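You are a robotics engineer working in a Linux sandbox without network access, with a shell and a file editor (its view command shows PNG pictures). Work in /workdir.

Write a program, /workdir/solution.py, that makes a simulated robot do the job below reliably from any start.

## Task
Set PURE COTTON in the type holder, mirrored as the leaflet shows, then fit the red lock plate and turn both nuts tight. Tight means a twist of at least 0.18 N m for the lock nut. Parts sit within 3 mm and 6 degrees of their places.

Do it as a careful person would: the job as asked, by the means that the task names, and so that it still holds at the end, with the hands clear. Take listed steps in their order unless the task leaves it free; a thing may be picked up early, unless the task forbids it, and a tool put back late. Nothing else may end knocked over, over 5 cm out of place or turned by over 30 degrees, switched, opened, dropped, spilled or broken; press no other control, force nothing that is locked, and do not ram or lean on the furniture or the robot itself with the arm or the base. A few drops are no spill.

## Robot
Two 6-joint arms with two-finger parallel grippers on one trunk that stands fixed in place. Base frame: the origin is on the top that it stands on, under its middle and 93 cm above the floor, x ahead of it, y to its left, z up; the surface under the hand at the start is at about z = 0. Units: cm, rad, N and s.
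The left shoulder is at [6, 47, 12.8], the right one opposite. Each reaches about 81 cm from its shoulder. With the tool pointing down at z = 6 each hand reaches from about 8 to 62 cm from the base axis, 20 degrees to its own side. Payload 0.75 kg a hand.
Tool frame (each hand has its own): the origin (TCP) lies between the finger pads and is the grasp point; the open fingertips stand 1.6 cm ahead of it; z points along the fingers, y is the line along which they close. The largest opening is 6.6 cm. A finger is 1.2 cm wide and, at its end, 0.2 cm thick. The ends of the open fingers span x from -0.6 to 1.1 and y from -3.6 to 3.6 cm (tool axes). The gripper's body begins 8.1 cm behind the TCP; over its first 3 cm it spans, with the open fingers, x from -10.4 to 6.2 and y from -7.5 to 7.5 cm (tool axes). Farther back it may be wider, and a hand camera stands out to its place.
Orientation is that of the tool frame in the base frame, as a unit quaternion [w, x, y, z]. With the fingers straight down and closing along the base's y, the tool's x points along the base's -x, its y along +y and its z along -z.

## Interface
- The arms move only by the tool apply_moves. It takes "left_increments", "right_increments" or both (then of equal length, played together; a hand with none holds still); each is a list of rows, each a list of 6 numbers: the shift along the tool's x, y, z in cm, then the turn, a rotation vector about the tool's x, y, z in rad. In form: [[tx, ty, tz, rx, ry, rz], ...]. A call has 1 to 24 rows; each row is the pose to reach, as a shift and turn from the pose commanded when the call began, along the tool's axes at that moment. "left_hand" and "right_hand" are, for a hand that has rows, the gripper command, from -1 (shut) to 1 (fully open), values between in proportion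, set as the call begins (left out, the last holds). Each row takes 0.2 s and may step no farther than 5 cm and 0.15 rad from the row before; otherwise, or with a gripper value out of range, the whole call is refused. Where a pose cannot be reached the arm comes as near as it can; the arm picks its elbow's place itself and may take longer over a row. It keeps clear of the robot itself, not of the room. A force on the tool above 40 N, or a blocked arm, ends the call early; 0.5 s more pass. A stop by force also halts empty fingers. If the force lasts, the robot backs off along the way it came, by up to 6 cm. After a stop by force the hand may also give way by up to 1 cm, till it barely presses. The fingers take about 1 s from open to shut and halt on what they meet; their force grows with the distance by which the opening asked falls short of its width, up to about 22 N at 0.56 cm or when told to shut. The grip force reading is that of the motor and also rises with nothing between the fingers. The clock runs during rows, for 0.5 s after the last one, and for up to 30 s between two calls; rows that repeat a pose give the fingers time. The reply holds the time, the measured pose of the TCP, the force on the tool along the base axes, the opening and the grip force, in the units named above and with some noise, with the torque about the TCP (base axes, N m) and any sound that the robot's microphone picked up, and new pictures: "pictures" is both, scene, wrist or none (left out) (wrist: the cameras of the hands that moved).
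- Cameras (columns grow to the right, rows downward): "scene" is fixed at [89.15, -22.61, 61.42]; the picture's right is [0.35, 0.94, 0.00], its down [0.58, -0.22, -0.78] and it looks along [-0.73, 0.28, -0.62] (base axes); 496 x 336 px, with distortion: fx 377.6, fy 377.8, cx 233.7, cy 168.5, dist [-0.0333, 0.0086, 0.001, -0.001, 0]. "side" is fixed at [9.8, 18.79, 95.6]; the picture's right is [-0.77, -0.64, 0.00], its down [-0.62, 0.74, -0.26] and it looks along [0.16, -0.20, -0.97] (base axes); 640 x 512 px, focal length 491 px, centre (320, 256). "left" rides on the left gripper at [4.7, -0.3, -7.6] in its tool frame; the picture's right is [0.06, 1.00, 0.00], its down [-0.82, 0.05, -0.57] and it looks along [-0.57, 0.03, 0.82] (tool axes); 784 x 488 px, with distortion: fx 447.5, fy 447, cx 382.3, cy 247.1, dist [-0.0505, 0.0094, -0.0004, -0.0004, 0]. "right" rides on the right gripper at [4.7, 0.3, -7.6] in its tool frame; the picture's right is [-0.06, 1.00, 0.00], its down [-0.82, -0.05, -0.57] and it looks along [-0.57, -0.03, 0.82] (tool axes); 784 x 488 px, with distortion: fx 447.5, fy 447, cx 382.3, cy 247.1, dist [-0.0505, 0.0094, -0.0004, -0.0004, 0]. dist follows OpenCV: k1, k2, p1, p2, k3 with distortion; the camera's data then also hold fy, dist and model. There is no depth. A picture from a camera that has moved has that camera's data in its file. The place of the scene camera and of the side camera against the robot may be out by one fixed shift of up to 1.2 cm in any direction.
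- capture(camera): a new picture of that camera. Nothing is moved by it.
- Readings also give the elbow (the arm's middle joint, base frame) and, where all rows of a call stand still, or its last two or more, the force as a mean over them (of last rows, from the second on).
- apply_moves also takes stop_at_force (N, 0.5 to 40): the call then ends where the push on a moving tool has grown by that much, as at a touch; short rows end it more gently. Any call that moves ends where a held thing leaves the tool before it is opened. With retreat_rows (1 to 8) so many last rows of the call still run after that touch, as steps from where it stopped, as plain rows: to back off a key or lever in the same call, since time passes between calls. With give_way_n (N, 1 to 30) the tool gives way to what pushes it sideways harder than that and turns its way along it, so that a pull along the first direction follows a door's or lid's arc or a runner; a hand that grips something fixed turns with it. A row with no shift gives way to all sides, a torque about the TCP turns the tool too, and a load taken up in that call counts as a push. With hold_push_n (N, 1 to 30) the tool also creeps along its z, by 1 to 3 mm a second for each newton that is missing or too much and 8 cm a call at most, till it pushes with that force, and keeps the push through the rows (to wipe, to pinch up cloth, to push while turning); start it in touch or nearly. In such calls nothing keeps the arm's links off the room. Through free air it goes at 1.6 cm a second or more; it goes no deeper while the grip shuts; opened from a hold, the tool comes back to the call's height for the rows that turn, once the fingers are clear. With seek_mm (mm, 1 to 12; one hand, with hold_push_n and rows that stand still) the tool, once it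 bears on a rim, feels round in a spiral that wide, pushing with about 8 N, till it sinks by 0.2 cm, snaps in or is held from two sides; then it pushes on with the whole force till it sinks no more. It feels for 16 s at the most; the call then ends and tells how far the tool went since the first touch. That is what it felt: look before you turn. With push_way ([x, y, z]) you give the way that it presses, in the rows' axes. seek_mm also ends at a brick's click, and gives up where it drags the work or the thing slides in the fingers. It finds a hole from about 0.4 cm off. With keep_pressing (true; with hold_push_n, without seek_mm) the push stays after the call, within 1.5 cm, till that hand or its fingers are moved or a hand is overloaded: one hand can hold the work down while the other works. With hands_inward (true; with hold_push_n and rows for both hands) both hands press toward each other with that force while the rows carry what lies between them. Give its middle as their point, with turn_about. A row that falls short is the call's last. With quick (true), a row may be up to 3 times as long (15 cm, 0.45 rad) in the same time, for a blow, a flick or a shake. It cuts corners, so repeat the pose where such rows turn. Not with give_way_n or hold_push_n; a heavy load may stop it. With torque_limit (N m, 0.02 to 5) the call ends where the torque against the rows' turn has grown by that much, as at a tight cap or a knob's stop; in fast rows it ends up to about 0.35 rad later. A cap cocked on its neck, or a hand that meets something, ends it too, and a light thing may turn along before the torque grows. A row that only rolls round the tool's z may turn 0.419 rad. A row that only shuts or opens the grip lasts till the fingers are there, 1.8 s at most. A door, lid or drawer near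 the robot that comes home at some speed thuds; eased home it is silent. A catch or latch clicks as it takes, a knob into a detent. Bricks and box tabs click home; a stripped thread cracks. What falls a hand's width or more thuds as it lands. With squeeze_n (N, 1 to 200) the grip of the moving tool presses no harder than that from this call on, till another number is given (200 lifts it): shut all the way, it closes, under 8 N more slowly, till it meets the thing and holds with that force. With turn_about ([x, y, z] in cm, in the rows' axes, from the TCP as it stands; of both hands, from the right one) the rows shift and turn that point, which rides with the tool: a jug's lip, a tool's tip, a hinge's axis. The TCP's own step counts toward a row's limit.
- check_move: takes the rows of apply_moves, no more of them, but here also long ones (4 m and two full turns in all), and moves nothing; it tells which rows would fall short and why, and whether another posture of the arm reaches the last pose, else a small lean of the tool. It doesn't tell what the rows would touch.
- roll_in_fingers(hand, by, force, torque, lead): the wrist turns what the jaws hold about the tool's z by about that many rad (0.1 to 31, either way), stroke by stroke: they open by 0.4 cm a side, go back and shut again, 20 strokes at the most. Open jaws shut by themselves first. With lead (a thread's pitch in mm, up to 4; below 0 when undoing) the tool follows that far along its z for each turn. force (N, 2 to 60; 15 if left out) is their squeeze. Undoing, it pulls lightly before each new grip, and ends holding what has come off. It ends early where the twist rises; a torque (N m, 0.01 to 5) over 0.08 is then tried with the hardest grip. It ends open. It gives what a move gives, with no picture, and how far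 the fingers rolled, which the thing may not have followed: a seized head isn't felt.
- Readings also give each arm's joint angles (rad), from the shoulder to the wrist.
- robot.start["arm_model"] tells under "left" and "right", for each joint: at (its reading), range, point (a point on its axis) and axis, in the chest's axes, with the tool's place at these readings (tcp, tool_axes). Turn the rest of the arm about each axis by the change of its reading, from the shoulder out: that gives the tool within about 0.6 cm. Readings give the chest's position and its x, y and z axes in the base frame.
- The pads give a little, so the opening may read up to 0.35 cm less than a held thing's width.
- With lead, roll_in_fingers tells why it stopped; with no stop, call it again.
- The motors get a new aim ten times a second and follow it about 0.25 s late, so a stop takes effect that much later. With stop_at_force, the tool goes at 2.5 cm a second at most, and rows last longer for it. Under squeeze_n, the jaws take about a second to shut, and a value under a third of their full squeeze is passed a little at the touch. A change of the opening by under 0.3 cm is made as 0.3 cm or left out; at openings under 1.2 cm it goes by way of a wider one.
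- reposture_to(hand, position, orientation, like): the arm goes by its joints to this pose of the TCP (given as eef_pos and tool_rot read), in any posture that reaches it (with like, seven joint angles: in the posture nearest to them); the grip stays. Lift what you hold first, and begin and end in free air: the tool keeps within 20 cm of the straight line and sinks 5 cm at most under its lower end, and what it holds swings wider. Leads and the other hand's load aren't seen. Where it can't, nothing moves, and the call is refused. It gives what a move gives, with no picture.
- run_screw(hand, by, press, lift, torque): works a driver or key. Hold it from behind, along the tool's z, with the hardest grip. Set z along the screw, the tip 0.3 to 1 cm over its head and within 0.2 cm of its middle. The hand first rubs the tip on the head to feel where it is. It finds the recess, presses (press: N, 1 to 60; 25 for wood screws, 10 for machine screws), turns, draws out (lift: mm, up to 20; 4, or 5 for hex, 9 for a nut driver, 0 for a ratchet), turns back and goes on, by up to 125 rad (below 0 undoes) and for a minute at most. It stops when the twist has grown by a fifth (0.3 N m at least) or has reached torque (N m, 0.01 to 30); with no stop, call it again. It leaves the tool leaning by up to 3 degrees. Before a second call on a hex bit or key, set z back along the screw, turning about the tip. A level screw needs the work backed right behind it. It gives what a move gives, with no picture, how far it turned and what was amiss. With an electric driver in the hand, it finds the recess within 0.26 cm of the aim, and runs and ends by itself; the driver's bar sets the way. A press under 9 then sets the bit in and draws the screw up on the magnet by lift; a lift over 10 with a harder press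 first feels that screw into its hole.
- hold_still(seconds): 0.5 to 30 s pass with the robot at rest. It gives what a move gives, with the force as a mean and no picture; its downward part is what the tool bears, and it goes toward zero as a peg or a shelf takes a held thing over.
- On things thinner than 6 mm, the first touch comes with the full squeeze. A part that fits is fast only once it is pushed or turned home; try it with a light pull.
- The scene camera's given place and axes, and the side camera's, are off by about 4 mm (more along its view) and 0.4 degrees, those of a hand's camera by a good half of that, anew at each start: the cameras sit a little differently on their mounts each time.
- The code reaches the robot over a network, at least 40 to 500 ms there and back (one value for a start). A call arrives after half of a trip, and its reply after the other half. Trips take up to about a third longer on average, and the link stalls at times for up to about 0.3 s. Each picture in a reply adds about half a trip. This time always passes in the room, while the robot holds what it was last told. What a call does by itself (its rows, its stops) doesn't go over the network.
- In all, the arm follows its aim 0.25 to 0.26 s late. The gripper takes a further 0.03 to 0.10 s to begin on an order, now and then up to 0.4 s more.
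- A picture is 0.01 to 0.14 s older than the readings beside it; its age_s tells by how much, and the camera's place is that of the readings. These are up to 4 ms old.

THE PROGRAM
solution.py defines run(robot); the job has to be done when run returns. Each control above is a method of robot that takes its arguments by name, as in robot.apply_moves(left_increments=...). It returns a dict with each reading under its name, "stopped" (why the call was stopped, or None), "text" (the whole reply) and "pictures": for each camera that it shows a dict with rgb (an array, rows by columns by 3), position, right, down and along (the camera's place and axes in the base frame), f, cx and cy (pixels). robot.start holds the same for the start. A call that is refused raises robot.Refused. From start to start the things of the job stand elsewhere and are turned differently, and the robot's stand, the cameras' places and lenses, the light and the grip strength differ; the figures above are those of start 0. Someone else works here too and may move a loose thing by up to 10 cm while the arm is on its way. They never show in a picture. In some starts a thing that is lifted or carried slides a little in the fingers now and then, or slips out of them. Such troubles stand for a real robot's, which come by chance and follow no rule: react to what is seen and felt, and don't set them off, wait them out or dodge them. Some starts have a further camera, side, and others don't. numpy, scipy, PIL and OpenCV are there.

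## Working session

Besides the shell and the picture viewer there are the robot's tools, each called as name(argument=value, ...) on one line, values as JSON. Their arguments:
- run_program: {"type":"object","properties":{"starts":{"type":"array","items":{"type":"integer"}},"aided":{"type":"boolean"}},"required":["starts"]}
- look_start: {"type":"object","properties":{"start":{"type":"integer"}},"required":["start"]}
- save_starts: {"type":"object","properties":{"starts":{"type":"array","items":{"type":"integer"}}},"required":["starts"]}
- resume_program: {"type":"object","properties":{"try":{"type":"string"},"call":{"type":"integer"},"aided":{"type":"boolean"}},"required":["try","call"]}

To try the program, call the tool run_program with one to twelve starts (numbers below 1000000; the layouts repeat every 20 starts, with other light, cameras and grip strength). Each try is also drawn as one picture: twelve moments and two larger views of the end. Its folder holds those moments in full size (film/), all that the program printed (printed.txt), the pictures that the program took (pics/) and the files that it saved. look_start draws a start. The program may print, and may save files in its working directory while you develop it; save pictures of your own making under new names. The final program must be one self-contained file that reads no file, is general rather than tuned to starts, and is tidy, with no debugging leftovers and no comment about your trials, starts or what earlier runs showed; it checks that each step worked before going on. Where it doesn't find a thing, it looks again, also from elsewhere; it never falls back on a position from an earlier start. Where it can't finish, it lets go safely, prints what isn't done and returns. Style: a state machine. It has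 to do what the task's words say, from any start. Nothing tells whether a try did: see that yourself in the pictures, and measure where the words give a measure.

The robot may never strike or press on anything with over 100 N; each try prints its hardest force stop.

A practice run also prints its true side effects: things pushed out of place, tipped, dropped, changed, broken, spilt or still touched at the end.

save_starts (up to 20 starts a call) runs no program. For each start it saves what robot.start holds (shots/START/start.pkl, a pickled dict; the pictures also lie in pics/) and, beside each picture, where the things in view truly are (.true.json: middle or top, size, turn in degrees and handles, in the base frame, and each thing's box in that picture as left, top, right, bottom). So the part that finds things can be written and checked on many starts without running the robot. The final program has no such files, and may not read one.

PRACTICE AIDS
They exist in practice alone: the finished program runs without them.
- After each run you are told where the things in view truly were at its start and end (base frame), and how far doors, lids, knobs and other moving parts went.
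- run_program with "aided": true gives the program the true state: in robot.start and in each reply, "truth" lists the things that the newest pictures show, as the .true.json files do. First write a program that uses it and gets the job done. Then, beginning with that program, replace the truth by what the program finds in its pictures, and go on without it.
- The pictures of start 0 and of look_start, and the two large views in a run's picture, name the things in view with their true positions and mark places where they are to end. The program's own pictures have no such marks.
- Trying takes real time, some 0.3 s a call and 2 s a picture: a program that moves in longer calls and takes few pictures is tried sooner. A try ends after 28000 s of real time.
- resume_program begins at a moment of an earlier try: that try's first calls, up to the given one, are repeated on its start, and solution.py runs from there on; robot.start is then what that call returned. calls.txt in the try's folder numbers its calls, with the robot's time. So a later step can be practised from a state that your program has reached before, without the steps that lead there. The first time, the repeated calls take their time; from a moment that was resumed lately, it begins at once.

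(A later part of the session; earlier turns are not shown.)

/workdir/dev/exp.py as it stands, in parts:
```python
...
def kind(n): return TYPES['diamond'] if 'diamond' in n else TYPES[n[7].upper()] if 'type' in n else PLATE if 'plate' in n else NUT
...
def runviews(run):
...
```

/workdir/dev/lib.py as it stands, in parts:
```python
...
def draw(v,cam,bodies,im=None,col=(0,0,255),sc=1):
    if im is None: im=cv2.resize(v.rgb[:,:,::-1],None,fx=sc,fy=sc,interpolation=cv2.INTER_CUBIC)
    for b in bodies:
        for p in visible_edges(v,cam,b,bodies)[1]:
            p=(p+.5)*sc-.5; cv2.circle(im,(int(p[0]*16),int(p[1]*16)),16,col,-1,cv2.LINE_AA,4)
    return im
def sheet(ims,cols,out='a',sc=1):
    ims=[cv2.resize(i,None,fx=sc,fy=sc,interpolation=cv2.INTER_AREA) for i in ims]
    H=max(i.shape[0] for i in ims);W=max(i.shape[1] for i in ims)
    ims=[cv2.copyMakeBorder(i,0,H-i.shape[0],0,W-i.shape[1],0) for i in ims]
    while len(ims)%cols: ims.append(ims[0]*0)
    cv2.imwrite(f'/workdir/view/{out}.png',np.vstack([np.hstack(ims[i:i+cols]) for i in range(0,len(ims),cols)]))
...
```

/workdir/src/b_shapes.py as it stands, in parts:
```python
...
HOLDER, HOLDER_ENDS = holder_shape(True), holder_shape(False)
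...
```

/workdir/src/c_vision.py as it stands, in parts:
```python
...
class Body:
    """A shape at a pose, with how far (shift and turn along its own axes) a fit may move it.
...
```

```bash
cd /workdir && sed -n 1,230p runs/015_start2/printed.txt | cut -c1-190
```

```text
find_holder t=4 cpu=1 right
   look #0 right t=7
   look #1 right t=9
      holder 0.91 off [ 0.42 -0.32 -0.21 -1.38  0.63 -1.12] at [22.26  0.46] 97.9 true [21.8, 0.4] 98.0
      holder 0.53 off [-0.46  0.3  -0.35  0.74  0.78 -1.16] at [22.22  0.51] -82.2 true [21.8, 0.4] 98.0
calibrate t=9 cpu=2 right
   look #2 right t=12
      holder 0.87 off [ 0.05 -0.05  0.07 -0.04 -0.24 -0.07] at [21.42  0.72] 97.7 true [21.8, 0.4] 98.0
   look #3 right t=14
      holder 0.89 off [ 0.02 -0.06  0.01  0.   -0.28 -0.15] at [21.49  0.68] 97.9 true [21.8, 0.4] 98.0
   look #4 right t=17
      holder 0.86 off [ 0.16 -0.08  0.03 -0.19 -0.2   0.16] at [21.56  0.8 ] 98.8 true [21.8, 0.4] 98.0
   look #5 right t=22
      holder 0.85 off [ 0.01  0.19 -0.04  0.14 -0.17 -0.01] at [21.3   0.56] 98.8 true [21.8, 0.4] 98.0
   look #6 right t=24
      holder 0.81 off [ 0.19  0.16 -0.13  0.35 -0.04  0.18] at [21.26  0.78] 98.8 true [21.8, 0.4] 98.0
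begin_survey t=24 cpu=4 right
survey t=24 cpu=4 right
   look #7 right t=27
   look #8 right t=30
   look #9 right t=32
   look #10 right t=35
   look #11 right t=37
   look #12 right t=39
   look #13 right t=42
calibrate t=46 cpu=5 left
   look #14 left t=50
      holder 0.89 off [-0.6   0.44 -0.04  1.27  0.88  1.57] at [21.09  0.06] 100.4 true [21.8, 0.4] 98.0
   look #15 left t=52
      holder 0.83 off [-0.2   0.16  0.14  0.76  0.2   0.03] at [21.34  0.49] 98.8 true [21.8, 0.4] 98.0
   look #16 left t=55
      holder 0.84 off [-0.25  0.1  -0.04  1.07  0.36 -0.21] at [21.47  0.43] 98.5 true [21.8, 0.4] 98.0
   look #17 left t=59
      holder 0.86 off [-0.03 -0.07 -0.05 -0.15  0.17  0.18] at [21.78  0.63] 98.6 true [21.8, 0.4] 98.0
   look #18 left t=62
      holder 0.83 off [-0.11 -0.04 -0.04 -0.19  0.43 -0.06] at [21.75  0.55] 98.4 true [21.8, 0.4] 98.0
survey t=62 cpu=6 left
   look #19 left t=65
   look #20 left t=67
   look #21 left t=69
   mat [37.25  1.  ] 0.0 parts 15
      diamond@[ 48.28 -16.97   2.25]y-126t0
      P@[49.03 -3.31  2.25]y126t0
      R@[40.94 -1.68  2.28]y50t0
      E@[ 30.91 -14.44   2.26]y52t0
      U@[ 24.47 -13.52   2.24]y-60t0
      O@[ 21.82 -17.81   2.27]y58t0
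      ?type@[52.   -8.65  2.2 ]y0t0
      ?type@[ 50.81 -27.62   1.07]y0t0
      ?type@[29.88 18.13  2.2 ]y0t0
      N@[45.47  0.4   2.27]y79t0
      lock plate@[35.94  6.6   1.59]y-94t0
      O@[46.72 15.51  2.27]y38t0
      lock nut@[39.57 19.54  1.74]y0t0
      lock nut@[49.18 21.51  1.78]y-0t0
      diamond@[38.18 -7.68  2.26]y130t0
approach t=69 cpu=8 left
   left N@[45.47  0.4   2.27]y79t0 -> place tooltilt 20 open 4.2 cost 2.4
   look #22 left t=74
      searched 0.95 n94 moved [0.1  0.13 0.12 0.01 0.03 0.75]
      confirm N@[45.36  0.53  2.39]y80t0
pick t=74 cpu=8 left
         nudge miss [ 0.04 -0.09 -0.1 ] rot [0.08 0.1  0.03] lag [-0.16 -0.09  0.76] F [-2.29 -3.2   4.6 ] gap 4.19 t=76
         nudge miss [ 0.09 -0.03 -0.07] rot [ 0.04 -0.05  0.  ] lag [-0.07 -0.12  0.7 ] F [3.93 2.65 2.3 ] gap 4.19 t=77
         nudge miss [ 0.1   0.11 -0.27] rot [ 0.33 -0.5  -0.13] lag [ 0.03 -0.01  0.43] F [15.52 11.25  1.5 ] gap 4.19 t=78
         shut gap 2.11 gf 25.2
set_part t=82 cpu=8 left
   look #23 left t=85
      load 0.97 n85 vs plan [-0.04  0.01  0.33 -0.05  0.21  0.11] gap 2.11
      holder 0.87 off [-0.05  0.03 -0.01  0.28  0.14  0.05] at [21.66  0.62] 98.5 true [21.8, 0.4] 98.0
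         nudge miss [-0.14  0.12  0.05] rot [-0.21  0.16 -0.4 ] lag [-0.2  -0.04  0.77] F [-1.34 -0.2   4.1 ] gap 2.11 t=87
         nudge miss [-0.09 -0.01 -0.05] rot [0.28 0.06 0.09] lag [-0.29 -0.05  0.72] F [-0.96 -0.36  2.5 ] gap 2.11 t=88
   look #24 left t=88
      load 0.96 n85 vs plan [-0.04  0.01  0.35 -0.07  0.23  0.17] gap 2.11
      holder 0.83 off [ 0.01 -0.01  0.05 -0.06  0.33  0.04] at [21.67  0.63] 98.5 true [21.8, 0.4] 98.0
         nudge miss [ 0.24 -0.06 -0.23] rot [ 0.47 -0.27  0.17] lag [-0.05 -0.11  0.49] F [-3.29 -1.02  3.4 ] gap 2.11 t=90
         nudge miss [ 0.24  0.04 -0.33] rot [-0.12 -0.4  -0.31] lag [ 0.18 -0.07  0.39] F [8.74 2.33 1.9 ] gap 2.11 t=91
         nudge miss [ 0.07  0.05 -0.37] rot [-0.11 -0.14  0.1 ] lag [ 0.26 -0.02  0.35] F [12.94  2.    0.8 ] gap 2.11 t=92
         nudge miss [-0.03  0.02 -0.39] rot [-0.25  0.04  0.21] lag [ 0.23 -0.01  0.33] F [9.72 2.79 2.  ] gap 2.11 t=93
         nudge miss [-0.2   0.03  0.2 ] rot [ 0.14  0.25 -0.03] lag [0.03 0.02 0.54] F [5.6  1.59 3.1 ] gap 2.11 t=94
         nudge miss [-0.1  -0.02 -0.04] rot [0.18 0.42 0.04] lag [-0.07 -0.01  0.5 ] F [-3.56 -0.78  4.3 ] gap 2.11 t=95
         nudge miss [ 0.18 -0.04 -0.08] rot [-0.18  0.12  0.02] lag [ 0.11 -0.05  0.42] F [13.56  3.43 -0.9 ] gap 2.11 t=96
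         nudge miss [ 0.1  -0.01 -0.09] rot [ 0.07 -0.56 -0.09] lag [ 0.21 -0.06  0.41] F [15.51  3.64  0.1 ] gap 2.11 t=97
         nudge miss [ 0.09 -0.01 -0.09] rot [ 0.07 -0.56 -0.09] lag [ 0.3  -0.07  0.41] F [12.14  1.42  4.2 ] gap 2.11 t=98
         nudge miss [-0.12 -0.09  0.17] rot [-0.16  0.02 -0.22] lag [ 0.17 -0.15  0.58] F [ 3.9  -0.28  7.8 ] gap 2.11 t=100
         nudge miss [-0.23 -0.08  0.17] rot [-0.11  0.51 -0.15] lag [-0.05 -0.23  0.76] F [-1.21 -1.34 12.2 ] gap 2.11 t=100
   look #25 left t=100
      load 0.88 n84 vs plan [-0.11  0.01  0.39 -0.06  1.9   0.04] gap 2.11
      holder 0.82 off [-0.33 -0.07  0.01  0.29  0.2  -0.3 ] at [21.78  0.31] 98.2 true [21.9, 0.1] 98.0
release t=100 cpu=9 left
   look #26 left t=106
      holder 0.84 off [-0.   -0.   -0.    0.1   0.45  0.21] at [21.79  0.31] 98.4 true [21.9, 0.1] 98.0
      place N 0.88 n95 off [ 0.02 -0.01  0.06 -0.22  0.52  0.02]
approach t=106 cpu=10 left
   left O@[46.72 15.51  2.27]y38t0 -> place tooltilt 0 open 4.2 cost 2.4
   look #27 left t=110
      searched 0.91 n128 moved [-0.02 -0.01  0.04 -0.17  0.11 -0.38]
      confirm O@[46.74 15.53  2.37]y38t0
pick t=110 cpu=10 left
         nudge miss [-0.1  -0.04 -0.05] rot [0.1  0.22 0.04] lag [-0.35  0.01  0.7 ] F [-2.21 -0.58  4.3 ] gap 4.19 t=112
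         nudge miss [0.08 0.02 0.02] rot [ 0.06 -0.13  0.01] lag [-0.26  0.04  0.73] F [-2.37 -1.67  5.4 ] gap 4.19 t=113
         nudge miss [-0.03 -0.12 -0.  ] rot [ 0.08 -0.12  0.03] lag [-0.29 -0.08  0.72] F [-1.6  -1.28  3.5 ] gap 4.19 t=115
         shut gap 2.11 gf 25.0
set_part t=118 cpu=10 left
   look #28 left t=122
      load 0.91 n95 vs plan [-0.09 -0.01  0.18 -0.35  0.4  -0.07] gap 2.11
      holder 0.84 off [-0.07 -0.01  0.    0.15  0.11 -0.21] at [21.8   0.24] 98.2 true [21.9, 0.1] 98.0
         nudge miss [-0.05  0.02  0.  ] rot [-0.24 -0.2   0.04] lag [-0.07 -0.17  0.6 ] F [1.88 0.44 3.7 ] gap 2.11 t=125
   look #29 left t=125
      load 0.86 n95 vs plan [-0.1  -0.02  0.18 -0.77  0.68  0.  ] gap 2.11
      holder 0.87 off [ 0.01 -0.    0.04  0.12  0.06  0.09] at [21.8   0.25] 98.3 true [21.9, 0.1] 98.0
         nudge miss [-0.1   0.08 -0.09] rot [ 0.48 -0.04 -0.35] lag [-0.17 -0.08  0.51] F [-4.67 -1.54  3.3 ] gap 2.11 t=126
         nudge miss [ 0.16  0.02 -0.49] rot [ 0.21 -0.58 -0.04] lag [-0.02 -0.06  0.11] F [-8.43 -1.7   1.4 ] gap 2.11 t=128
         nudge miss [ 0.07 -0.01 -0.9 ] rot [-0.   -0.16 -0.07] lag [ 0.05 -0.07 -0.3 ] F [-2.6  -0.53 -0.5 ] gap 2.11 t=129
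         nudge miss [ 0.04 -0.01 -0.86] rot [-0.08 -0.08 -0.07] lag [ 0.09 -0.08 -0.26] F [13.44  2.78 -2.6 ] gap 2.11 t=130
         nudge miss [-0.07 -0.01 -0.09] rot [-0.07  0.09  0.18] lag [ 0.02 -0.09 -0.24] F [-4.15 -0.71  0.8 ] gap 2.11 t=131
         nudge miss [ 0.23 -0.02  0.49] rot [-0.07  0.25  0.12] lag [ 0.25 -0.11  0.25] F [22.57  3.67 -3.  ] gap 2.11 t=132
         nudge miss [ 0.05 -0.05  0.1 ] rot [-0.    0.   -0.04] lag [ 0.3  -0.16  0.35] F [25.9   5.71 -0.1 ] gap 2.11 t=133
         nudge miss [ 0.02 -0.04  0.11] rot [-0.01 -0.16 -0.2 ] lag [ 0.33 -0.2   0.47] F [21.35  2.94  2.7 ] gap 2.11 t=134
   look #30 left t=134
      load 0.86 n95 vs plan [-0.08 -0.01  0.14 -0.5   0.73 -0.26] gap 2.11
      holder 0.85 off [-0.17 -0.04  0.03 -0.05  0.53  0.05] at [21.87  0.08] 98.4 true [22.0, -0.1] 98.0
release t=134 cpu=11 left
   look #31 left t=139
      holder 0.84 off [ 0.04 -0.01  0.05 -0.19  0.26  0.01] at [21.87  0.12] 98.4 true [22.0, -0.1] 98.0
      place O 0.80 n128 off [ 0.06 -0.    0.04  0.06 -0.34 -0.53]
approach t=139 cpu=11 left
   left diamond@[38.18 -7.68  2.26]y130t0 -> place tooltilt 20 open 4.2 cost 2.2
   look #32 left t=142
      searched 0.97 n116 moved [ 0.03  0.    0.03  0.12 -0.13  0.02]
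      confirm diamond@[38.22 -7.71  2.41]y129t1
pick t=142 cpu=11 left
         nudge miss [0.15 0.   1.47] rot [-0.54  0.71  0.4 ] lag [0.11 0.22 0.45] F [16.85  7.32 -0.5 ] gap 4.19 t=144
         nudge miss [-0.17 -0.14  0.01] rot [-0.05  0.43 -0.16] lag [-0.06  0.08  0.47] F [19.77  7.3  -0.9 ] gap 4.19 t=146
         nudge miss [-0.09 -0.13 -0.11] rot [-0.09  0.16 -0.24] lag [-0.15 -0.05  0.36] F [3.98 2.34 0.7 ] gap 4.19 t=147
         nudge miss [0.26 0.07 0.01] rot [ 0.2  -0.33  0.29] lag [0.1  0.01 0.37] F [17.22  5.75  0.7 ] gap 4.19 t=148
         nudge miss [-0.1  -0.04  0.09] rot [-0.05  0.19 -0.02] lag [ 0.01 -0.03  0.46] F [18.65  7.87 -0.6 ] gap 4.19 t=149
         shut gap 2.11 gf 24.5
set_part t=153 cpu=11 left
   look #33 left t=155
      load 0.96 n69 vs plan [ 0.16 -0.   -0.03  0.08 -0.16  0.06] gap 2.11
      holder 0.86 off [ 0.02 -0.01  0.14  0.07 -0.03  0.02] at [21.88  0.14] 98.4 true [22.0, -0.1] 98.0
         nudge miss [0.   0.09 0.04] rot [ 0.09  0.11 -0.16] lag [ 0.19 -0.08 -1.12] F [-13.62  -2.54  -0.2 ] gap 2.11 t=157
   look #34 left t=157
      load 0.94 n69 vs plan [ 0.15 -0.01 -0.04 -0.07 -0.28 -0.04] gap 2.11
      holder 0.86 off [-0.02  0.02  0.12  0.13  0.46 -0.07] at [21.87  0.12] 98.3 true [22.0, -0.1] 98.0
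         nudge miss [-0.1   0.06  0.22] rot [ 0.16  0.41 -0.52] lag [ 0.09 -0.02 -0.9 ] F [-12.75  -1.47   0.2 ] gap 2.11 t=159
         nudge miss [ 0.07 -0.14 -0.  ] rot [-0.49  0.22  0.09] lag [ 0.16 -0.16 -0.9 ] F [-11.69  -2.53  -1.  ] gap 2.11 t=160
         nudge miss [ 0.11  0.04 -0.01] rot [-0.01  0.01  0.07] lag [ 0.27 -0.12 -0.9 ] F [ 6.04 -0.18 -4.9 ] gap 2.11 t=161
         nudge miss [-0.    0.05  0.2 ] rot [0.07 0.08 0.07] lag [ 0.26 -0.08 -0.69] F [ 8.12  0.93 -4.2 ] gap 2.11 t=162
         nudge miss [-0.23  0.01  0.83] rot [-0.04  0.76  0.1 ] lag [ 0.04 -0.06  0.14] F [-1.5   0.12  2.4 ] gap 2.11 t=163
         nudge miss [-0.14  0.04  0.46] rot [0.13 0.75 0.05] lag [-0.11 -0.03  0.6 ] F [3.23 0.64 2.1 ] gap 2.11 t=164
         nudge miss [ 0.02 -0.    0.02] rot [-0.24 -0.05  0.09] lag [-0.08 -0.03  0.62] F [0.41 0.04 4.1 ] gap 2.11 t=166
         nudge miss [ 0.22  0.03 -0.32] rot [-0.09 -0.32 -0.35] lag [ 0.14 -0.    0.29] F [14.36  2.85 -1.3 ] gap 2.11 t=167
         nudge miss [ 0.14  0.01 -0.34] rot [ 0.13 -0.16 -0.14] lag [0.28 0.01 0.28] F [12.55  2.2   1.  ] gap 2.11 t=168
         nudge miss [ 0.   -0.03 -0.33] rot [ 0.13 -0.16 -0.13] lag [ 0.28 -0.02  0.29] F [19.26  2.44 -0.1 ] gap 2.11 t=169
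   look #35 left t=169
      load 0.92 n69 vs plan [ 0.15 -0.01 -0.04 -0.22 -0.25  0.07] gap 2.11
      holder 0.84 off [ 0.02 -0.01  0.17 -0.04  0.07  0.17] at [21.87  0.14] 98.5 true [22.0, -0.1] 98.0
release t=169 cpu=12 left
   look #36 left t=174
      holder 0.88 off [-0.02 -0.03  0.11 -0.11  0.05 -0.15] at [21.9   0.13] 98.4 true [22.0, -0.1] 98.0
      place diamond 0.94 n85 off [-0.05  0.01 -0.03 -0.05 -0.33  0.32]
approach t=174 cpu=13 left
   right E@[ 30.91 -14.44   2.26]y52t0 -> place tooltilt 0 open 4.2 cost 5.7
   look #37 right t=182
      searched 0.97 n120 moved [-0.   -0.    0.   -0.02 -0.03 -0.  ]
      confirm E@[ 31.07 -14.57   2.28]y52t0
pick t=182 cpu=13 right
         nudge miss [ 0.19 -0.02 -0.08] rot [ 0.12 -0.    0.04] lag [ 0.26 -0.16  0.65] F [ 1.72 -1.36  5.1 ] gap 4.19 t=184
         nudge miss [-0.05 -0.05  0.05] rot [0.1  0.   0.01] lag [ 0.21 -0.21  0.7 ] F [ 1.75 -1.87  5.5 ] gap 4.19 t=185
         nudge miss [-0.04 -0.04 -0.03] rot [-0.16 -0.39 -0.08] lag [ 0.17 -0.24  0.67] F [ 1.31 -1.41  6.3 ] gap 4.19 t=187
         shut gap 2.11 gf 25.2
set_part t=190 cpu=13 right
   look #38 right t=193
      load 0.78 n83 vs plan [ 0.03  0.02  0.27  0.7   1.42 -0.16] gap 2.11
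      holder 0.89 off [ 0.18  0.01  0.07  0.08 -0.21 -0.03] at [21.86  0.31] 98.3 true [22.0, -0.1] 98.0
         nudge miss [ 0.01 -0.08 -0.05] rot [-0.09  0.27  0.15] lag [ 0.07 -0.33  0.6 ] F [ 2.33 -1.35  4.7 ] gap 2.11 t=196
   look #39 right t=196
      load 0.93 n80 vs plan [ 0.07  0.02  0.29  0.8   0.36 -0.07] gap 2.11
      holder 0.87 off [-0.04  0.05  0.13  0.05 -0.15  0.05] at [21.82  0.26] 98.4 true [22.0, -0.1] 98.0
         nudge miss [ 0.02  0.01 -0.07] rot [ 0.01 -0.27  0.02] lag [ 0.09 -0.32  0.53] F [ 2.51 -2.9   4.5 ] gap 2.11 t=197
         nudge miss [-0.01  0.05 -0.06] rot [0.12 0.13 0.32] lag [ 0.08 -0.27  0.47] F [0.82 0.08 4.1 ] gap 2.11 t=199
         nudge miss [ 0.28  0.03 -0.21] rot [-0.14  0.08  0.3 ] lag [ 0.36 -0.24  0.25] F [14.14 -6.93  7.7 ] gap 2.11 t=200
         nudge miss [ 0.2   0.05 -0.21] rot [-0.17 -0.25 -0.03] lag [ 0.57 -0.18  0.25] F [16.32 -7.25  6.9 ] gap 2.11 t=201
         nudge miss [ 0.04  0.05 -0.21] rot [-0.1  -0.34 -0.2 ] lag [ 0.61 -0.13  0.25] F [17.08 -6.86  7.6 ] gap 2.11 t=202
   look #40 right t=202
      load 0.72 n81 vs plan [ 0.11  0.02  0.25  0.72 -0.13 -0.01] gap 2.11
      holder 0.83 off [-0.04 -0.01  0.13  0.08 -0.14 -0.13] at [21.83  0.23] 98.2 true [22.0, -0.1] 98.0
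release t=202 cpu=14 right
   look #41 right t=208
      holder 0.89 off [-0.04 -0.01  0.08  0.02 -0.22  0.1 ] at [21.85  0.19] 98.3 true [22.0, -0.1] 98.0
      place E 0.90 n94 off [-0.02  0.07  0.15  0.91  1.43 -0.39]
approach t=208 cpu=15 right
   right R@[41.27 -1.93  2.35]y50t0 -> place tooltilt 0 open 4.2 cost 0.9
   look #42 right t=212
      searched 0.92 n128 moved [-0.01  0.    0.03  0.04 -0.08  0.05]
      confirm R@[41.12 -1.88  2.35]y50t0
pick t=212 cpu=15 right
         nudge miss [-0.16  0.02 -1.05] rot [ 0.55  0.69 -0.12] lag [-0.12  0.05 -0.87] F [ 13.37 -14.29   2.6 ] gap 4.19 t=213
         nudge miss [-0.08 -0.05 -0.39] rot [ 0.36  0.52 -0.23] lag [-0.21 -0.   -0.91] F [ 5.45 -6.96  0.6 ] gap 4.19 t=214
         nudge miss [-0.01 -0.09 -0.23] rot [ 0.02  0.07 -0.24] lag [-0.21 -0.09 -1.14] F [ 15.07 -17.17   1.2 ] gap 4.19 t=216
         shut gap 2.11 gf 24.9
set_part t=220 cpu=15 right
   look #43 right t=222
      load 0.86 n91 vs plan [-0.01 -0.01  0.51  0.17  0.09  0.02] gap 2.11
      holder 0.89 off [ 0.07 -0.01  0.06 -0.05 -0.1   0.09] at [21.85  0.26] 98.4 true [22.0, -0.1] 98.0
         nudge miss [-0.08 -0.06 -0.14] rot [-0.1   0.09  0.03] lag [-0.19 -0.22 -1.22] F [14.53 -7.01 -2.2 ] gap 2.11 t=224
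   look #44 right t=224
      load 0.83 n91 vs plan [-0.02  0.01  0.54  0.6   0.09 -0.06] gap 2.11
      holder 0.86 off [ 0.01  0.01  0.09  0.04 -0.18 -0.01] at [21.84  0.27] 98.4 true [22.0, -0.1] 98.0
         nudge miss [ 0.06 -0.04  0.44] rot [ 0.04 -0.29  0.04] lag [-0.13 -0.26 -0.79] F [12.37 -5.88 -0.2 ] gap 2.11 t=226
         nudge miss [ 0.05 -0.03  0.25] rot [-0.16 -0.6   0.19] lag [-0.09 -0.29 -0.54] F [10.68 -5.73  1.2 ] gap 2.11 t=227
         nudge miss [0.07 0.04 0.23] rot [-0.15 -0.59 -0.46] lag [-0.02 -0.25 -0.31] F [ 3.06 -2.58  0.1 ] gap 2.11 t=228
         nudge miss [-0.07  0.08  0.21] rot [-0.04 -0.19 -0.29] lag [-0.08 -0.17 -0.11] F [-2.5   0.88 -0.6 ] gap 2.11 t=229
         nudge miss [-0.08  0.04  0.4 ] rot [-0.25  0.23 -0.14] lag [-0.16 -0.13  0.3 ] F [-6.9   2.54  1.4 ] gap 2.11 t=230
         nudge miss [0.21 0.02 0.13] rot [-0.16 -0.43  0.73] lag [ 0.06 -0.1   0.42] F [-1.48  1.63  2.3 ] gap 2.11 t=232
         nudge miss [0.61 0.06 0.11] rot [ 0.   -0.44  0.48] lag [ 0.67 -0.04  0.53] F [17.88 -5.58 10.5 ] gap 2.11 t=233
         nudge miss [0.1  0.07 0.06] rot [-0.09 -0.51 -0.35] lag [0.77 0.03 0.59] F [17.38 -5.51 10.2 ] gap 2.11 t=234
         nudge miss [0.01 0.05 0.07] rot [-0.06 -0.19 -0.18] lag [0.79 0.09 0.66] F [ 9.21 -1.97  6.7 ] gap 2.11 t=235
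         nudge miss [0.   0.05 0.32] rot [-0.06 -0.19 -0.18] lag [0.79 0.14 0.97] F [11.97 -1.77 13.6 ] gap 2.11 t=236
         nudge miss [0.   0.05 0.32] rot [-0.06 -0.19  0.14] lag [0.79 0.19 1.29] F [ 8.85 -0.3  15.5 ] gap 2.11 t=237
   look #45 right t=237
      load 0.68 n91 vs plan [ 0.01  0.01  0.51  0.59 -0.44 -0.07] gap 2.11
      holder 0.85 off [-0.03  0.02  0.12 -0.03 -0.03  0.01] at [21.82  0.23] 98.4 true [22.0, -0.2] 98.0
release t=237 cpu=16 right
   look #46 right t=244
      holder 0.88 off [-0.03 -0.03  0.05  0.01 -0.14 -0.15] at [21.86  0.21] 98.3 true [22.0, -0.2] 98.0
      place R 0.82 n98 off [ 0.    0.01  0.08  0.79 -0.28 -0.28]
approach t=244 cpu=17 right
```

```bash
cd /workdir && sed -n 230,600p runs/015_start2/printed.txt | grep -v "nudge\|look #" | cut -c1-170 | head -190
```

```text
approach t=244 cpu=17 right
   right T@[34.1  -7.64  2.35]y-54t0 -> place tooltilt 0 open 4.2 cost 1.7
      searched 0.97 n104 moved [-0.09 -0.01 -0.04  0.11 -0.02  0.11]
      confirm T@[34.03 -7.57  2.31]y-54t0
pick t=250 cpu=17 right
         shut gap 2.11 gf 25.4
set_part t=258 cpu=17 right
      load 0.97 n75 vs plan [-0.   -0.02 -0.07 -0.32  0.75  0.09] gap 2.11
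      holder 0.88 off [-0.03  0.03  0.1  -0.31  0.17  0.12] at [21.83  0.18] 98.4 true [22.0, -0.2] 98.0
      load 0.96 n75 vs plan [-0.   -0.02 -0.08 -0.37  0.9  -0.02] gap 2.11
      holder 0.84 off [ 0.03 -0.02  0.09 -0.35  0.05  0.08] at [21.85  0.21] 98.5 true [22.0, -0.2] 98.0
      load 0.64 n75 vs plan [ 0.02 -0.01 -0.06 -0.19  0.1  -0.04] gap 2.11
      holder 0.81 off [-0.01  0.02  0.1  -0.27  0.03 -0.03] at [21.83  0.2 ] 98.5 true [22.0, -0.2] 98.0
release t=278 cpu=18 right
      holder 0.86 off [ 0.   -0.02  0.05 -0.4   0.11 -0.05] at [21.85  0.2 ] 98.4 true [22.0, -0.2] 98.0
      place T 0.91 n73 off [0.02 0.03 0.03 0.29 0.21 0.05]
approach t=284 cpu=19 right
   right U@[ 24.47 -13.52   2.24]y-60t0 -> place tooltilt 0 open 4.2 cost 1.9
      searched 0.89 n124 moved [-0.01  0.   -0.05  0.05 -0.02  0.01]
      confirm U@[ 24.57 -13.49   2.15]y-61t0
pick t=287 cpu=19 right
         shut gap 2.11 gf 24.8
set_part t=296 cpu=19 right
      load 0.95 n97 vs plan [-0.03  0.02 -0.01 -0.03 -0.36 -0.39] gap 2.11
      holder 0.89 off [-0.05  0.02  0.08 -0.29 -0.08  0.08] at [21.84  0.15] 98.5 true [22.0, -0.2] 98.0
      load 0.93 n97 vs plan [-0.03  0.02 -0.01  0.08 -0.51 -0.46] gap 2.11
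      holder 0.88 off [-0.04  0.02  0.09 -0.15  0.03 -0.12] at [21.83  0.11] 98.4 true [22.0, -0.2] 98.0
      load 0.91 n98 vs plan [-0.03  0.01  0.01 -0.09 -0.44 -0.45] gap 2.11
      holder 0.86 off [ 0.   -0.02  0.12 -0.07 -0.04 -0.03] at [21.85  0.11] 98.3 true [22.0, -0.2] 98.0
release t=312 cpu=20 right
      holder 0.88 off [-0.01 -0.    0.07 -0.16 -0.06  0.12] at [21.85  0.11] 98.5 true [22.0, -0.2] 98.0
      place U 0.84 n113 off [ 0.02  0.02 -0.04 -0.55 -0.69  0.13]
approach t=318 cpu=20 right
   left P@[49.37 -3.45  2.28]y126t0 -> place tooltilt 30 open 4.2 cost 9.1
      searched 0.95 n116 moved [ 0.04 -0.    0.03 -0.04 -0.05 -0.01]
      confirm P@[49.23 -3.73  2.4 ]y126t0
pick t=326 cpu=21 left
         shut gap 2.11 gf 24.6
set_part t=335 cpu=21 left
      load 0.85 n84 vs plan [ 0.14 -0.    0.08  0.25 -0.18 -0.08] gap 2.11
      holder 0.81 off [-0.12 -0.04  0.11  0.06  0.36  0.03] at [21.91 -0.01] 98.5 true [22.0, -0.2] 98.0
      load 0.80 n84 vs plan [ 0.17  0.    0.1   0.35 -0.38 -0.21] gap 2.11
      holder 0.79 off [-0.05  0.01  0.1   0.26  0.37 -0.04] at [21.91 -0.06] 98.5 true [22.0, -0.2] 98.0
      load 0.82 n85 vs plan [ 0.16  0.01  0.08  0.43 -0.56 -0.23] gap 2.11
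      holder 0.76 off [ 0.01 -0.    0.12  0.24  0.56  0.02] at [21.91 -0.05] 98.5 true [22.0, -0.2] 98.0
release t=350 cpu=22 left
      holder 0.82 off [0.01 0.   0.12 0.14 0.21 0.02] at [21.91 -0.04] 98.5 true [22.0, -0.2] 98.0
      place P 0.90 n98 off [ 0.01 -0.02 -0.    0.1  -0.42  0.13]
approach t=355 cpu=23 left
   right diamond@[ 48.65 -17.23   2.27]y-128t0 -> place tooltilt 0 open 4.2 cost 6.2
      searched 0.97 n97 moved [ 0.   -0.   -0.01 -0.05 -0.03 -0.02]
      confirm diamond@[ 48.49 -17.07   2.24]y53t0
pick t=363 cpu=23 right
         shut gap 2.11 gf 25.1
set_part t=371 cpu=23 right
      load 0.96 n73 vs plan [-0.02 -0.02  0.08  0.04  0.74 -0.13] gap 2.11
      holder 0.87 off [ 0.24 -0.02  0.04 -0.13 -0.37  0.05] at [21.89  0.2 ] 98.5 true [22.0, -0.2] 98.0
      load 0.95 n73 vs plan [-0.02 -0.02  0.08 -0.02  0.84 -0.17] gap 2.11
      holder 0.85 off [ 0.02 -0.    0.02 -0.22 -0.26  0.05] at [21.89  0.22] 98.6 true [22.0, -0.2] 98.0
      load 0.65 n73 vs plan [-0.01 -0.02  0.09 -0.1   0.62 -0.22] gap 2.11
      holder 0.84 off [-0.03  0.01  0.06 -0.14 -0.33 -0.09] at [21.88  0.19] 98.5 true [22.0, -0.2] 98.0
release t=387 cpu=24 right
      holder 0.86 off [-0.02 -0.01  0.07 -0.17 -0.34 -0.16] at [21.89  0.17] 98.3 true [22.0, -0.2] 98.0
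      place diamond 0.92 n68 off [-0.02  0.02  0.07 -0.13  0.33  0.04]
approach t=394 cpu=24 right
   right T@[52.09 -8.75  2.26]y163t0 -> place tooltilt 10 open 4.2 cost 1.9
      searched 0.96 n81 moved [-0.   -0.    0.02  0.   -0.01 -0.04]
      confirm T@[51.99 -8.88  2.32]y162t0
pick t=398 cpu=25 right
         shut gap 2.11 gf 24.8
set_part t=406 cpu=25 right
      load 0.94 n74 vs plan [ 0.03  0.   -0.65  0.25 -1.13  0.07] gap 2.11
      holder 0.83 off [ 0.    0.03  0.08 -0.65  0.06  0.06] at [21.86  0.17] 98.4 true [22.0, -0.2] 98.0
      load 0.94 n75 vs plan [ 0.04 -0.   -0.72  0.14 -0.85  0.07] gap 2.11
      holder 0.85 off [-0.02 -0.01  0.07 -0.66  0.12  0.08] at [21.86  0.15] 98.5 true [22.0, -0.2] 98.0
      load 0.73 n65 vs plan [  0.43  -0.    -0.72   0.17 -10.11  -0.16] gap 2.11
      holder 0.82 off [ 0.01  0.02  0.09 -0.6   0.09 -0.11] at [21.84  0.16] 98.4 true [22.0, -0.2] 98.0
release t=424 cpu=26 right
      holder 0.87 off [-0.02 -0.01  0.1  -0.58  0.1   0.15] at [21.85  0.15] 98.5 true [22.0, -0.2] 98.0
      place T 0.96 n71 off [ 0.01  0.02 -0.04  0.33  0.73 -0.2 ]
approach t=430 cpu=27 right
   right O@[ 21.82 -17.81   2.27]y58t0 -> place tooltilt 0 open 4.2 cost 1.2
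      searched 0.91 n126 moved [-0.01 -0.    0.01 -0.02  0.1  -0.2 ]
      confirm O@[ 21.94 -17.85   2.3 ]y59t0
pick t=434 cpu=27 right
         shut gap 2.11 gf 24.8
set_part t=442 cpu=27 right
      load 0.88 n95 vs plan [-0.03 -0.    0.09  0.14  0.1   0.02] gap 2.11
      holder 0.87 off [ 0.01 -0.01  0.11 -0.63  0.24 -0.12] at [21.86  0.15] 98.4 true [22.0, -0.2] 98.0
      load 0.87 n95 vs plan [-0.02 -0.01  0.08  0.1   0.03  0.26] gap 2.11
      holder 0.85 off [-0.02 -0.    0.12 -0.75  0.24  0.07] at [21.87  0.13] 98.5 true [22.0, -0.2] 98.0
      load 0.74 n96 vs plan [ 0.05  0.    0.07  0.43 -1.62 -0.21] gap 2.11
      holder 0.81 off [ 0.01  0.02  0.13 -0.7   0.21 -0.04] at [21.85  0.14] 98.4 true [22.0, -0.2] 98.0
release t=457 cpu=28 right
      holder 0.88 off [-0.02 -0.01  0.1  -0.76  0.2   0.24] at [21.87  0.12] 98.7 true [22.0, -0.2] 98.0
      place O 0.94 n95 off [ 0.1   0.02 -0.01  0.61 -0.92 -0.44]
inspect t=464 cpu=28 right
   ?type@[29.88 18.13  2.2 ]y0t0
      outlines type miss 0.064 size [1.72 1.66 2.1 ] type@[30.49 18.5   2.19]y79t84 whole [24, 24]
      outlines lock nut miss 0.083 size [2.5 2.5 1.3] lock nut@[31.21 18.92  3.07]y-88t81 whole [24, 24]
      identify type@[30.49 18.5   2.19]y105t96
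      outlines type miss 0.069 size [1.76 1.77 2.12] type@[30.28 18.49  2.34]y110t91 whole [24, 24, 24]
      outlines lock nut miss 0.145 size [2.5 2.5 1.3] lock nut@[30.37 18.16  3.3 ]y13t77 whole [24, 24, 24]
      identify C@[30.35 18.3   2.16]y-70t0
approach t=481 cpu=30 left
   left C@[30.35 18.3   2.16]y-70t0 -> place tooltilt 0 open 4.2 cost 1.7
      searched 0.89 n114 moved [ 0.01  0.    0.03  0.04 -0.17  0.21]
      confirm C@[30.49 18.46  2.34]y-70t0
pick t=486 cpu=31 left
         shut gap 2.11 gf 24.3
set_part t=495 cpu=31 left
      load 0.85 n81 vs plan [-0.02  0.01  0.08  0.49 -0.31 -0.11] gap 2.11
      holder 0.87 off [-0.15  0.01  0.08 -0.53  0.39 -0.18] at [21.88 -0.03] 98.5 true [22.0, -0.2] 98.0
      load 0.85 n82 vs plan [ 0.01  0.03  0.11  0.87 -0.41  0.01] gap 2.11
      holder 0.86 off [-0.01 -0.01  0.06 -0.52  0.52  0.01] at [21.9  -0.04] 98.5 true [22.0, -0.2] 98.0
      load 0.82 n82 vs plan [ 0.    0.03  0.06  1.11 -1.01 -0.28] gap 2.11
      holder 0.80 off [-0.21 -0.07  0.08 -0.43  0.44 -0.51] at [22.   -0.24] 98.0 true [22.1, -0.4] 98.0
release t=515 cpu=32 left
      holder 0.80 off [ 0.04  0.02  0.11 -0.15  0.56  0.01] at [21.97 -0.2 ] 98.0 true [22.1, -0.4] 98.0
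      place C 0.72 n131 off [ 0.16  0.06  0.08  1.69 -0.54  0.85]
check_holder t=520 cpu=33 left
      holder 0.85 off [0.03 0.04 0.01 0.01 0.57 0.03] at [21.93 -0.17] 98.0 true [22.1, -0.4] 98.0
      place diamond 0.90 n62 off [ 0.01 -0.01  0.03 -0.21  0.14  0.41]
      place E 0.83 n84 off [-0.03 -0.03  0.55 -0.52 -0.34  0.07]
the E does not sit in its place
      place N 0.89 n105 off [ 0.03  0.    0.01  0.09 -0.19  0.15]
      place O 0.89 n99 off [ 0.02 -0.   -0.01  0.53  1.05 -0.44]
      place T 0.83 n83 off [ 0.07  0.04 -0.03  0.78  0.   -0.2 ]
      place T 0.84 n83 off [ 0.06  0.04 -0.01  0.86 -0.25  0.32]
      holder 0.82 off [-0.1   0.02  0.08  0.06  0.99 -0.18] at [21.93 -0.27] 97.9 true [22.1, -0.4] 98.0
      place O 0.85 n100 off [ 0.05  0.08  0.03  1.89  0.07 -0.26]
      place C 0.82 n101 off [ 0.11  0.05  0.06  1.95  0.31 -1.33]
approach t=528 cpu=34 left
   left diamond@[19.38  1.74  3.27]y98t0 -> aside [30.25 -0.5   1.12] tilt 0 tooltilt 0 open 4.2 cost 2.4
      searched 0.89 n95 moved [-0.12 -0.03  0.05 -0.03  0.12 -0.1 ]
      confirm diamond@[19.43  1.62  3.32]y98t0
pick t=533 cpu=35 left
         shut gap 2.11 gf 25.1
put_aside t=543 cpu=35 left
      load 0.94 n75 vs plan [-0.07 -0.   -0.07  0.26  0.28  0.03] gap 2.11
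approach t=552 cpu=36 left
   left P@[19.65 -0.14  3.27]y98t0 -> aside [30.25 -3.5   1.12] tilt 0 tooltilt 10 open 4.2 cost 2.6
      searched 0.84 n113 moved [-0.13 -0.07  0.04 -0.1  -0.    0.03]
      confirm P@[19.74 -0.27  3.31]y98t0
pick t=554 cpu=36 left
         shut gap 2.11 gf 24.8
put_aside t=564 cpu=36 left
      load 0.94 n85 vs plan [ 0.07 -0.01  0.11 -0.02  0.08 -0.03] gap 2.11
approach t=574 cpu=37 left
   left U@[19.91 -1.97  3.27]y98t0 -> aside [34.75 -0.5   1.12] tilt 0 tooltilt 10 open 4.2 cost 3.0
      searched 0.88 n99 moved [-0.17 -0.04 -0.02 -0.01 -0.05 -0.39]
      confirm U@[19.97 -2.14  3.25]y98t0
pick t=576 cpu=37 left
         shut gap 2.11 gf 24.5
put_aside t=587 cpu=37 left
      load 0.91 n91 vs plan [ 0.14 -0.01  0.07 -0.22 -0.7  -0.02] gap 2.11
begin_survey t=597 cpu=38 left
survey t=597 cpu=38 left
survey t=629 cpu=39 right
   mat [37.5   0.75] 0.0 parts 8
      R@[20.17 -3.86  3.27]y98t0
      E@[20.43 -5.55  3.88]y98t1
      diamond@[30.23  0.84  2.25]y97t0
      U@[34.69 -0.41  2.24]y117t0
      lock nut@[49.19 21.61  1.75]y0t0
      lock plate@[36.52  6.59  1.54]y-94t0
      P@[30.36 -3.32  2.28]y119t0
      lock nut@[39.78 19.46  1.77]y-0t0
begin_survey t=639 cpu=40 right
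survey t=639 cpu=41 right
survey t=668 cpu=42 left
   mat [37.5   0.75] 0.0 parts 11
      R@[20.17 -3.86  3.27]y98t0
      E@[20.43 -5.55  3.88]y98t1
      diamond@[30.23  0.84  2.25]y97t0
      U@[34.69 -0.41  2.24]y117t0
      P@[30.36 -3.32  2.28]y119t0
      ?type@[ 48.01 -28.31   1.07]y0t0
      ?type@[ 50.64 -27.69   1.07]y0t0
      ?type@[ 28.59 -28.75   1.07]y0t0
      lock nut@[39.61 19.53  1.77]y0t0
      lock plate@[35.9   6.56  1.66]y-94t0
      lock nut@[49.16 21.53  1.78]y-0t0
begin_survey t=675 cpu=43 left
survey t=675 cpu=43 left
```

```bash
cd /workdir && cat > dev/t33.py <<'EOF'
from exp import *
V=runviews('015_start2')
idx=[i for i,v in enumerate(V) if v.d['state']=='check_holder']; print(idx)
ims=[]
for i in idx[:2]:
    v=V[i]; H=v.d['seen_holder']; B=[Body(HOLDER,H)]+[Body(kind('letter '+n.lower()+' type' if len(n)==1 else n).shape,H@T) for n,T,f in v.d['places'] if f]
    ims.append(cv2.resize(v.rgb[:,:,::-1],None,fx=2,fy=2,interpolation=cv2.INTER_CUBIC)[:,400:1200]); ims.append(draw(v,v.pose,B,sc=2)[:,400:1200])
sheet(ims[:2],2)
EOF
cd dev; python3 t33.py
```

```text
[85, 86]
```

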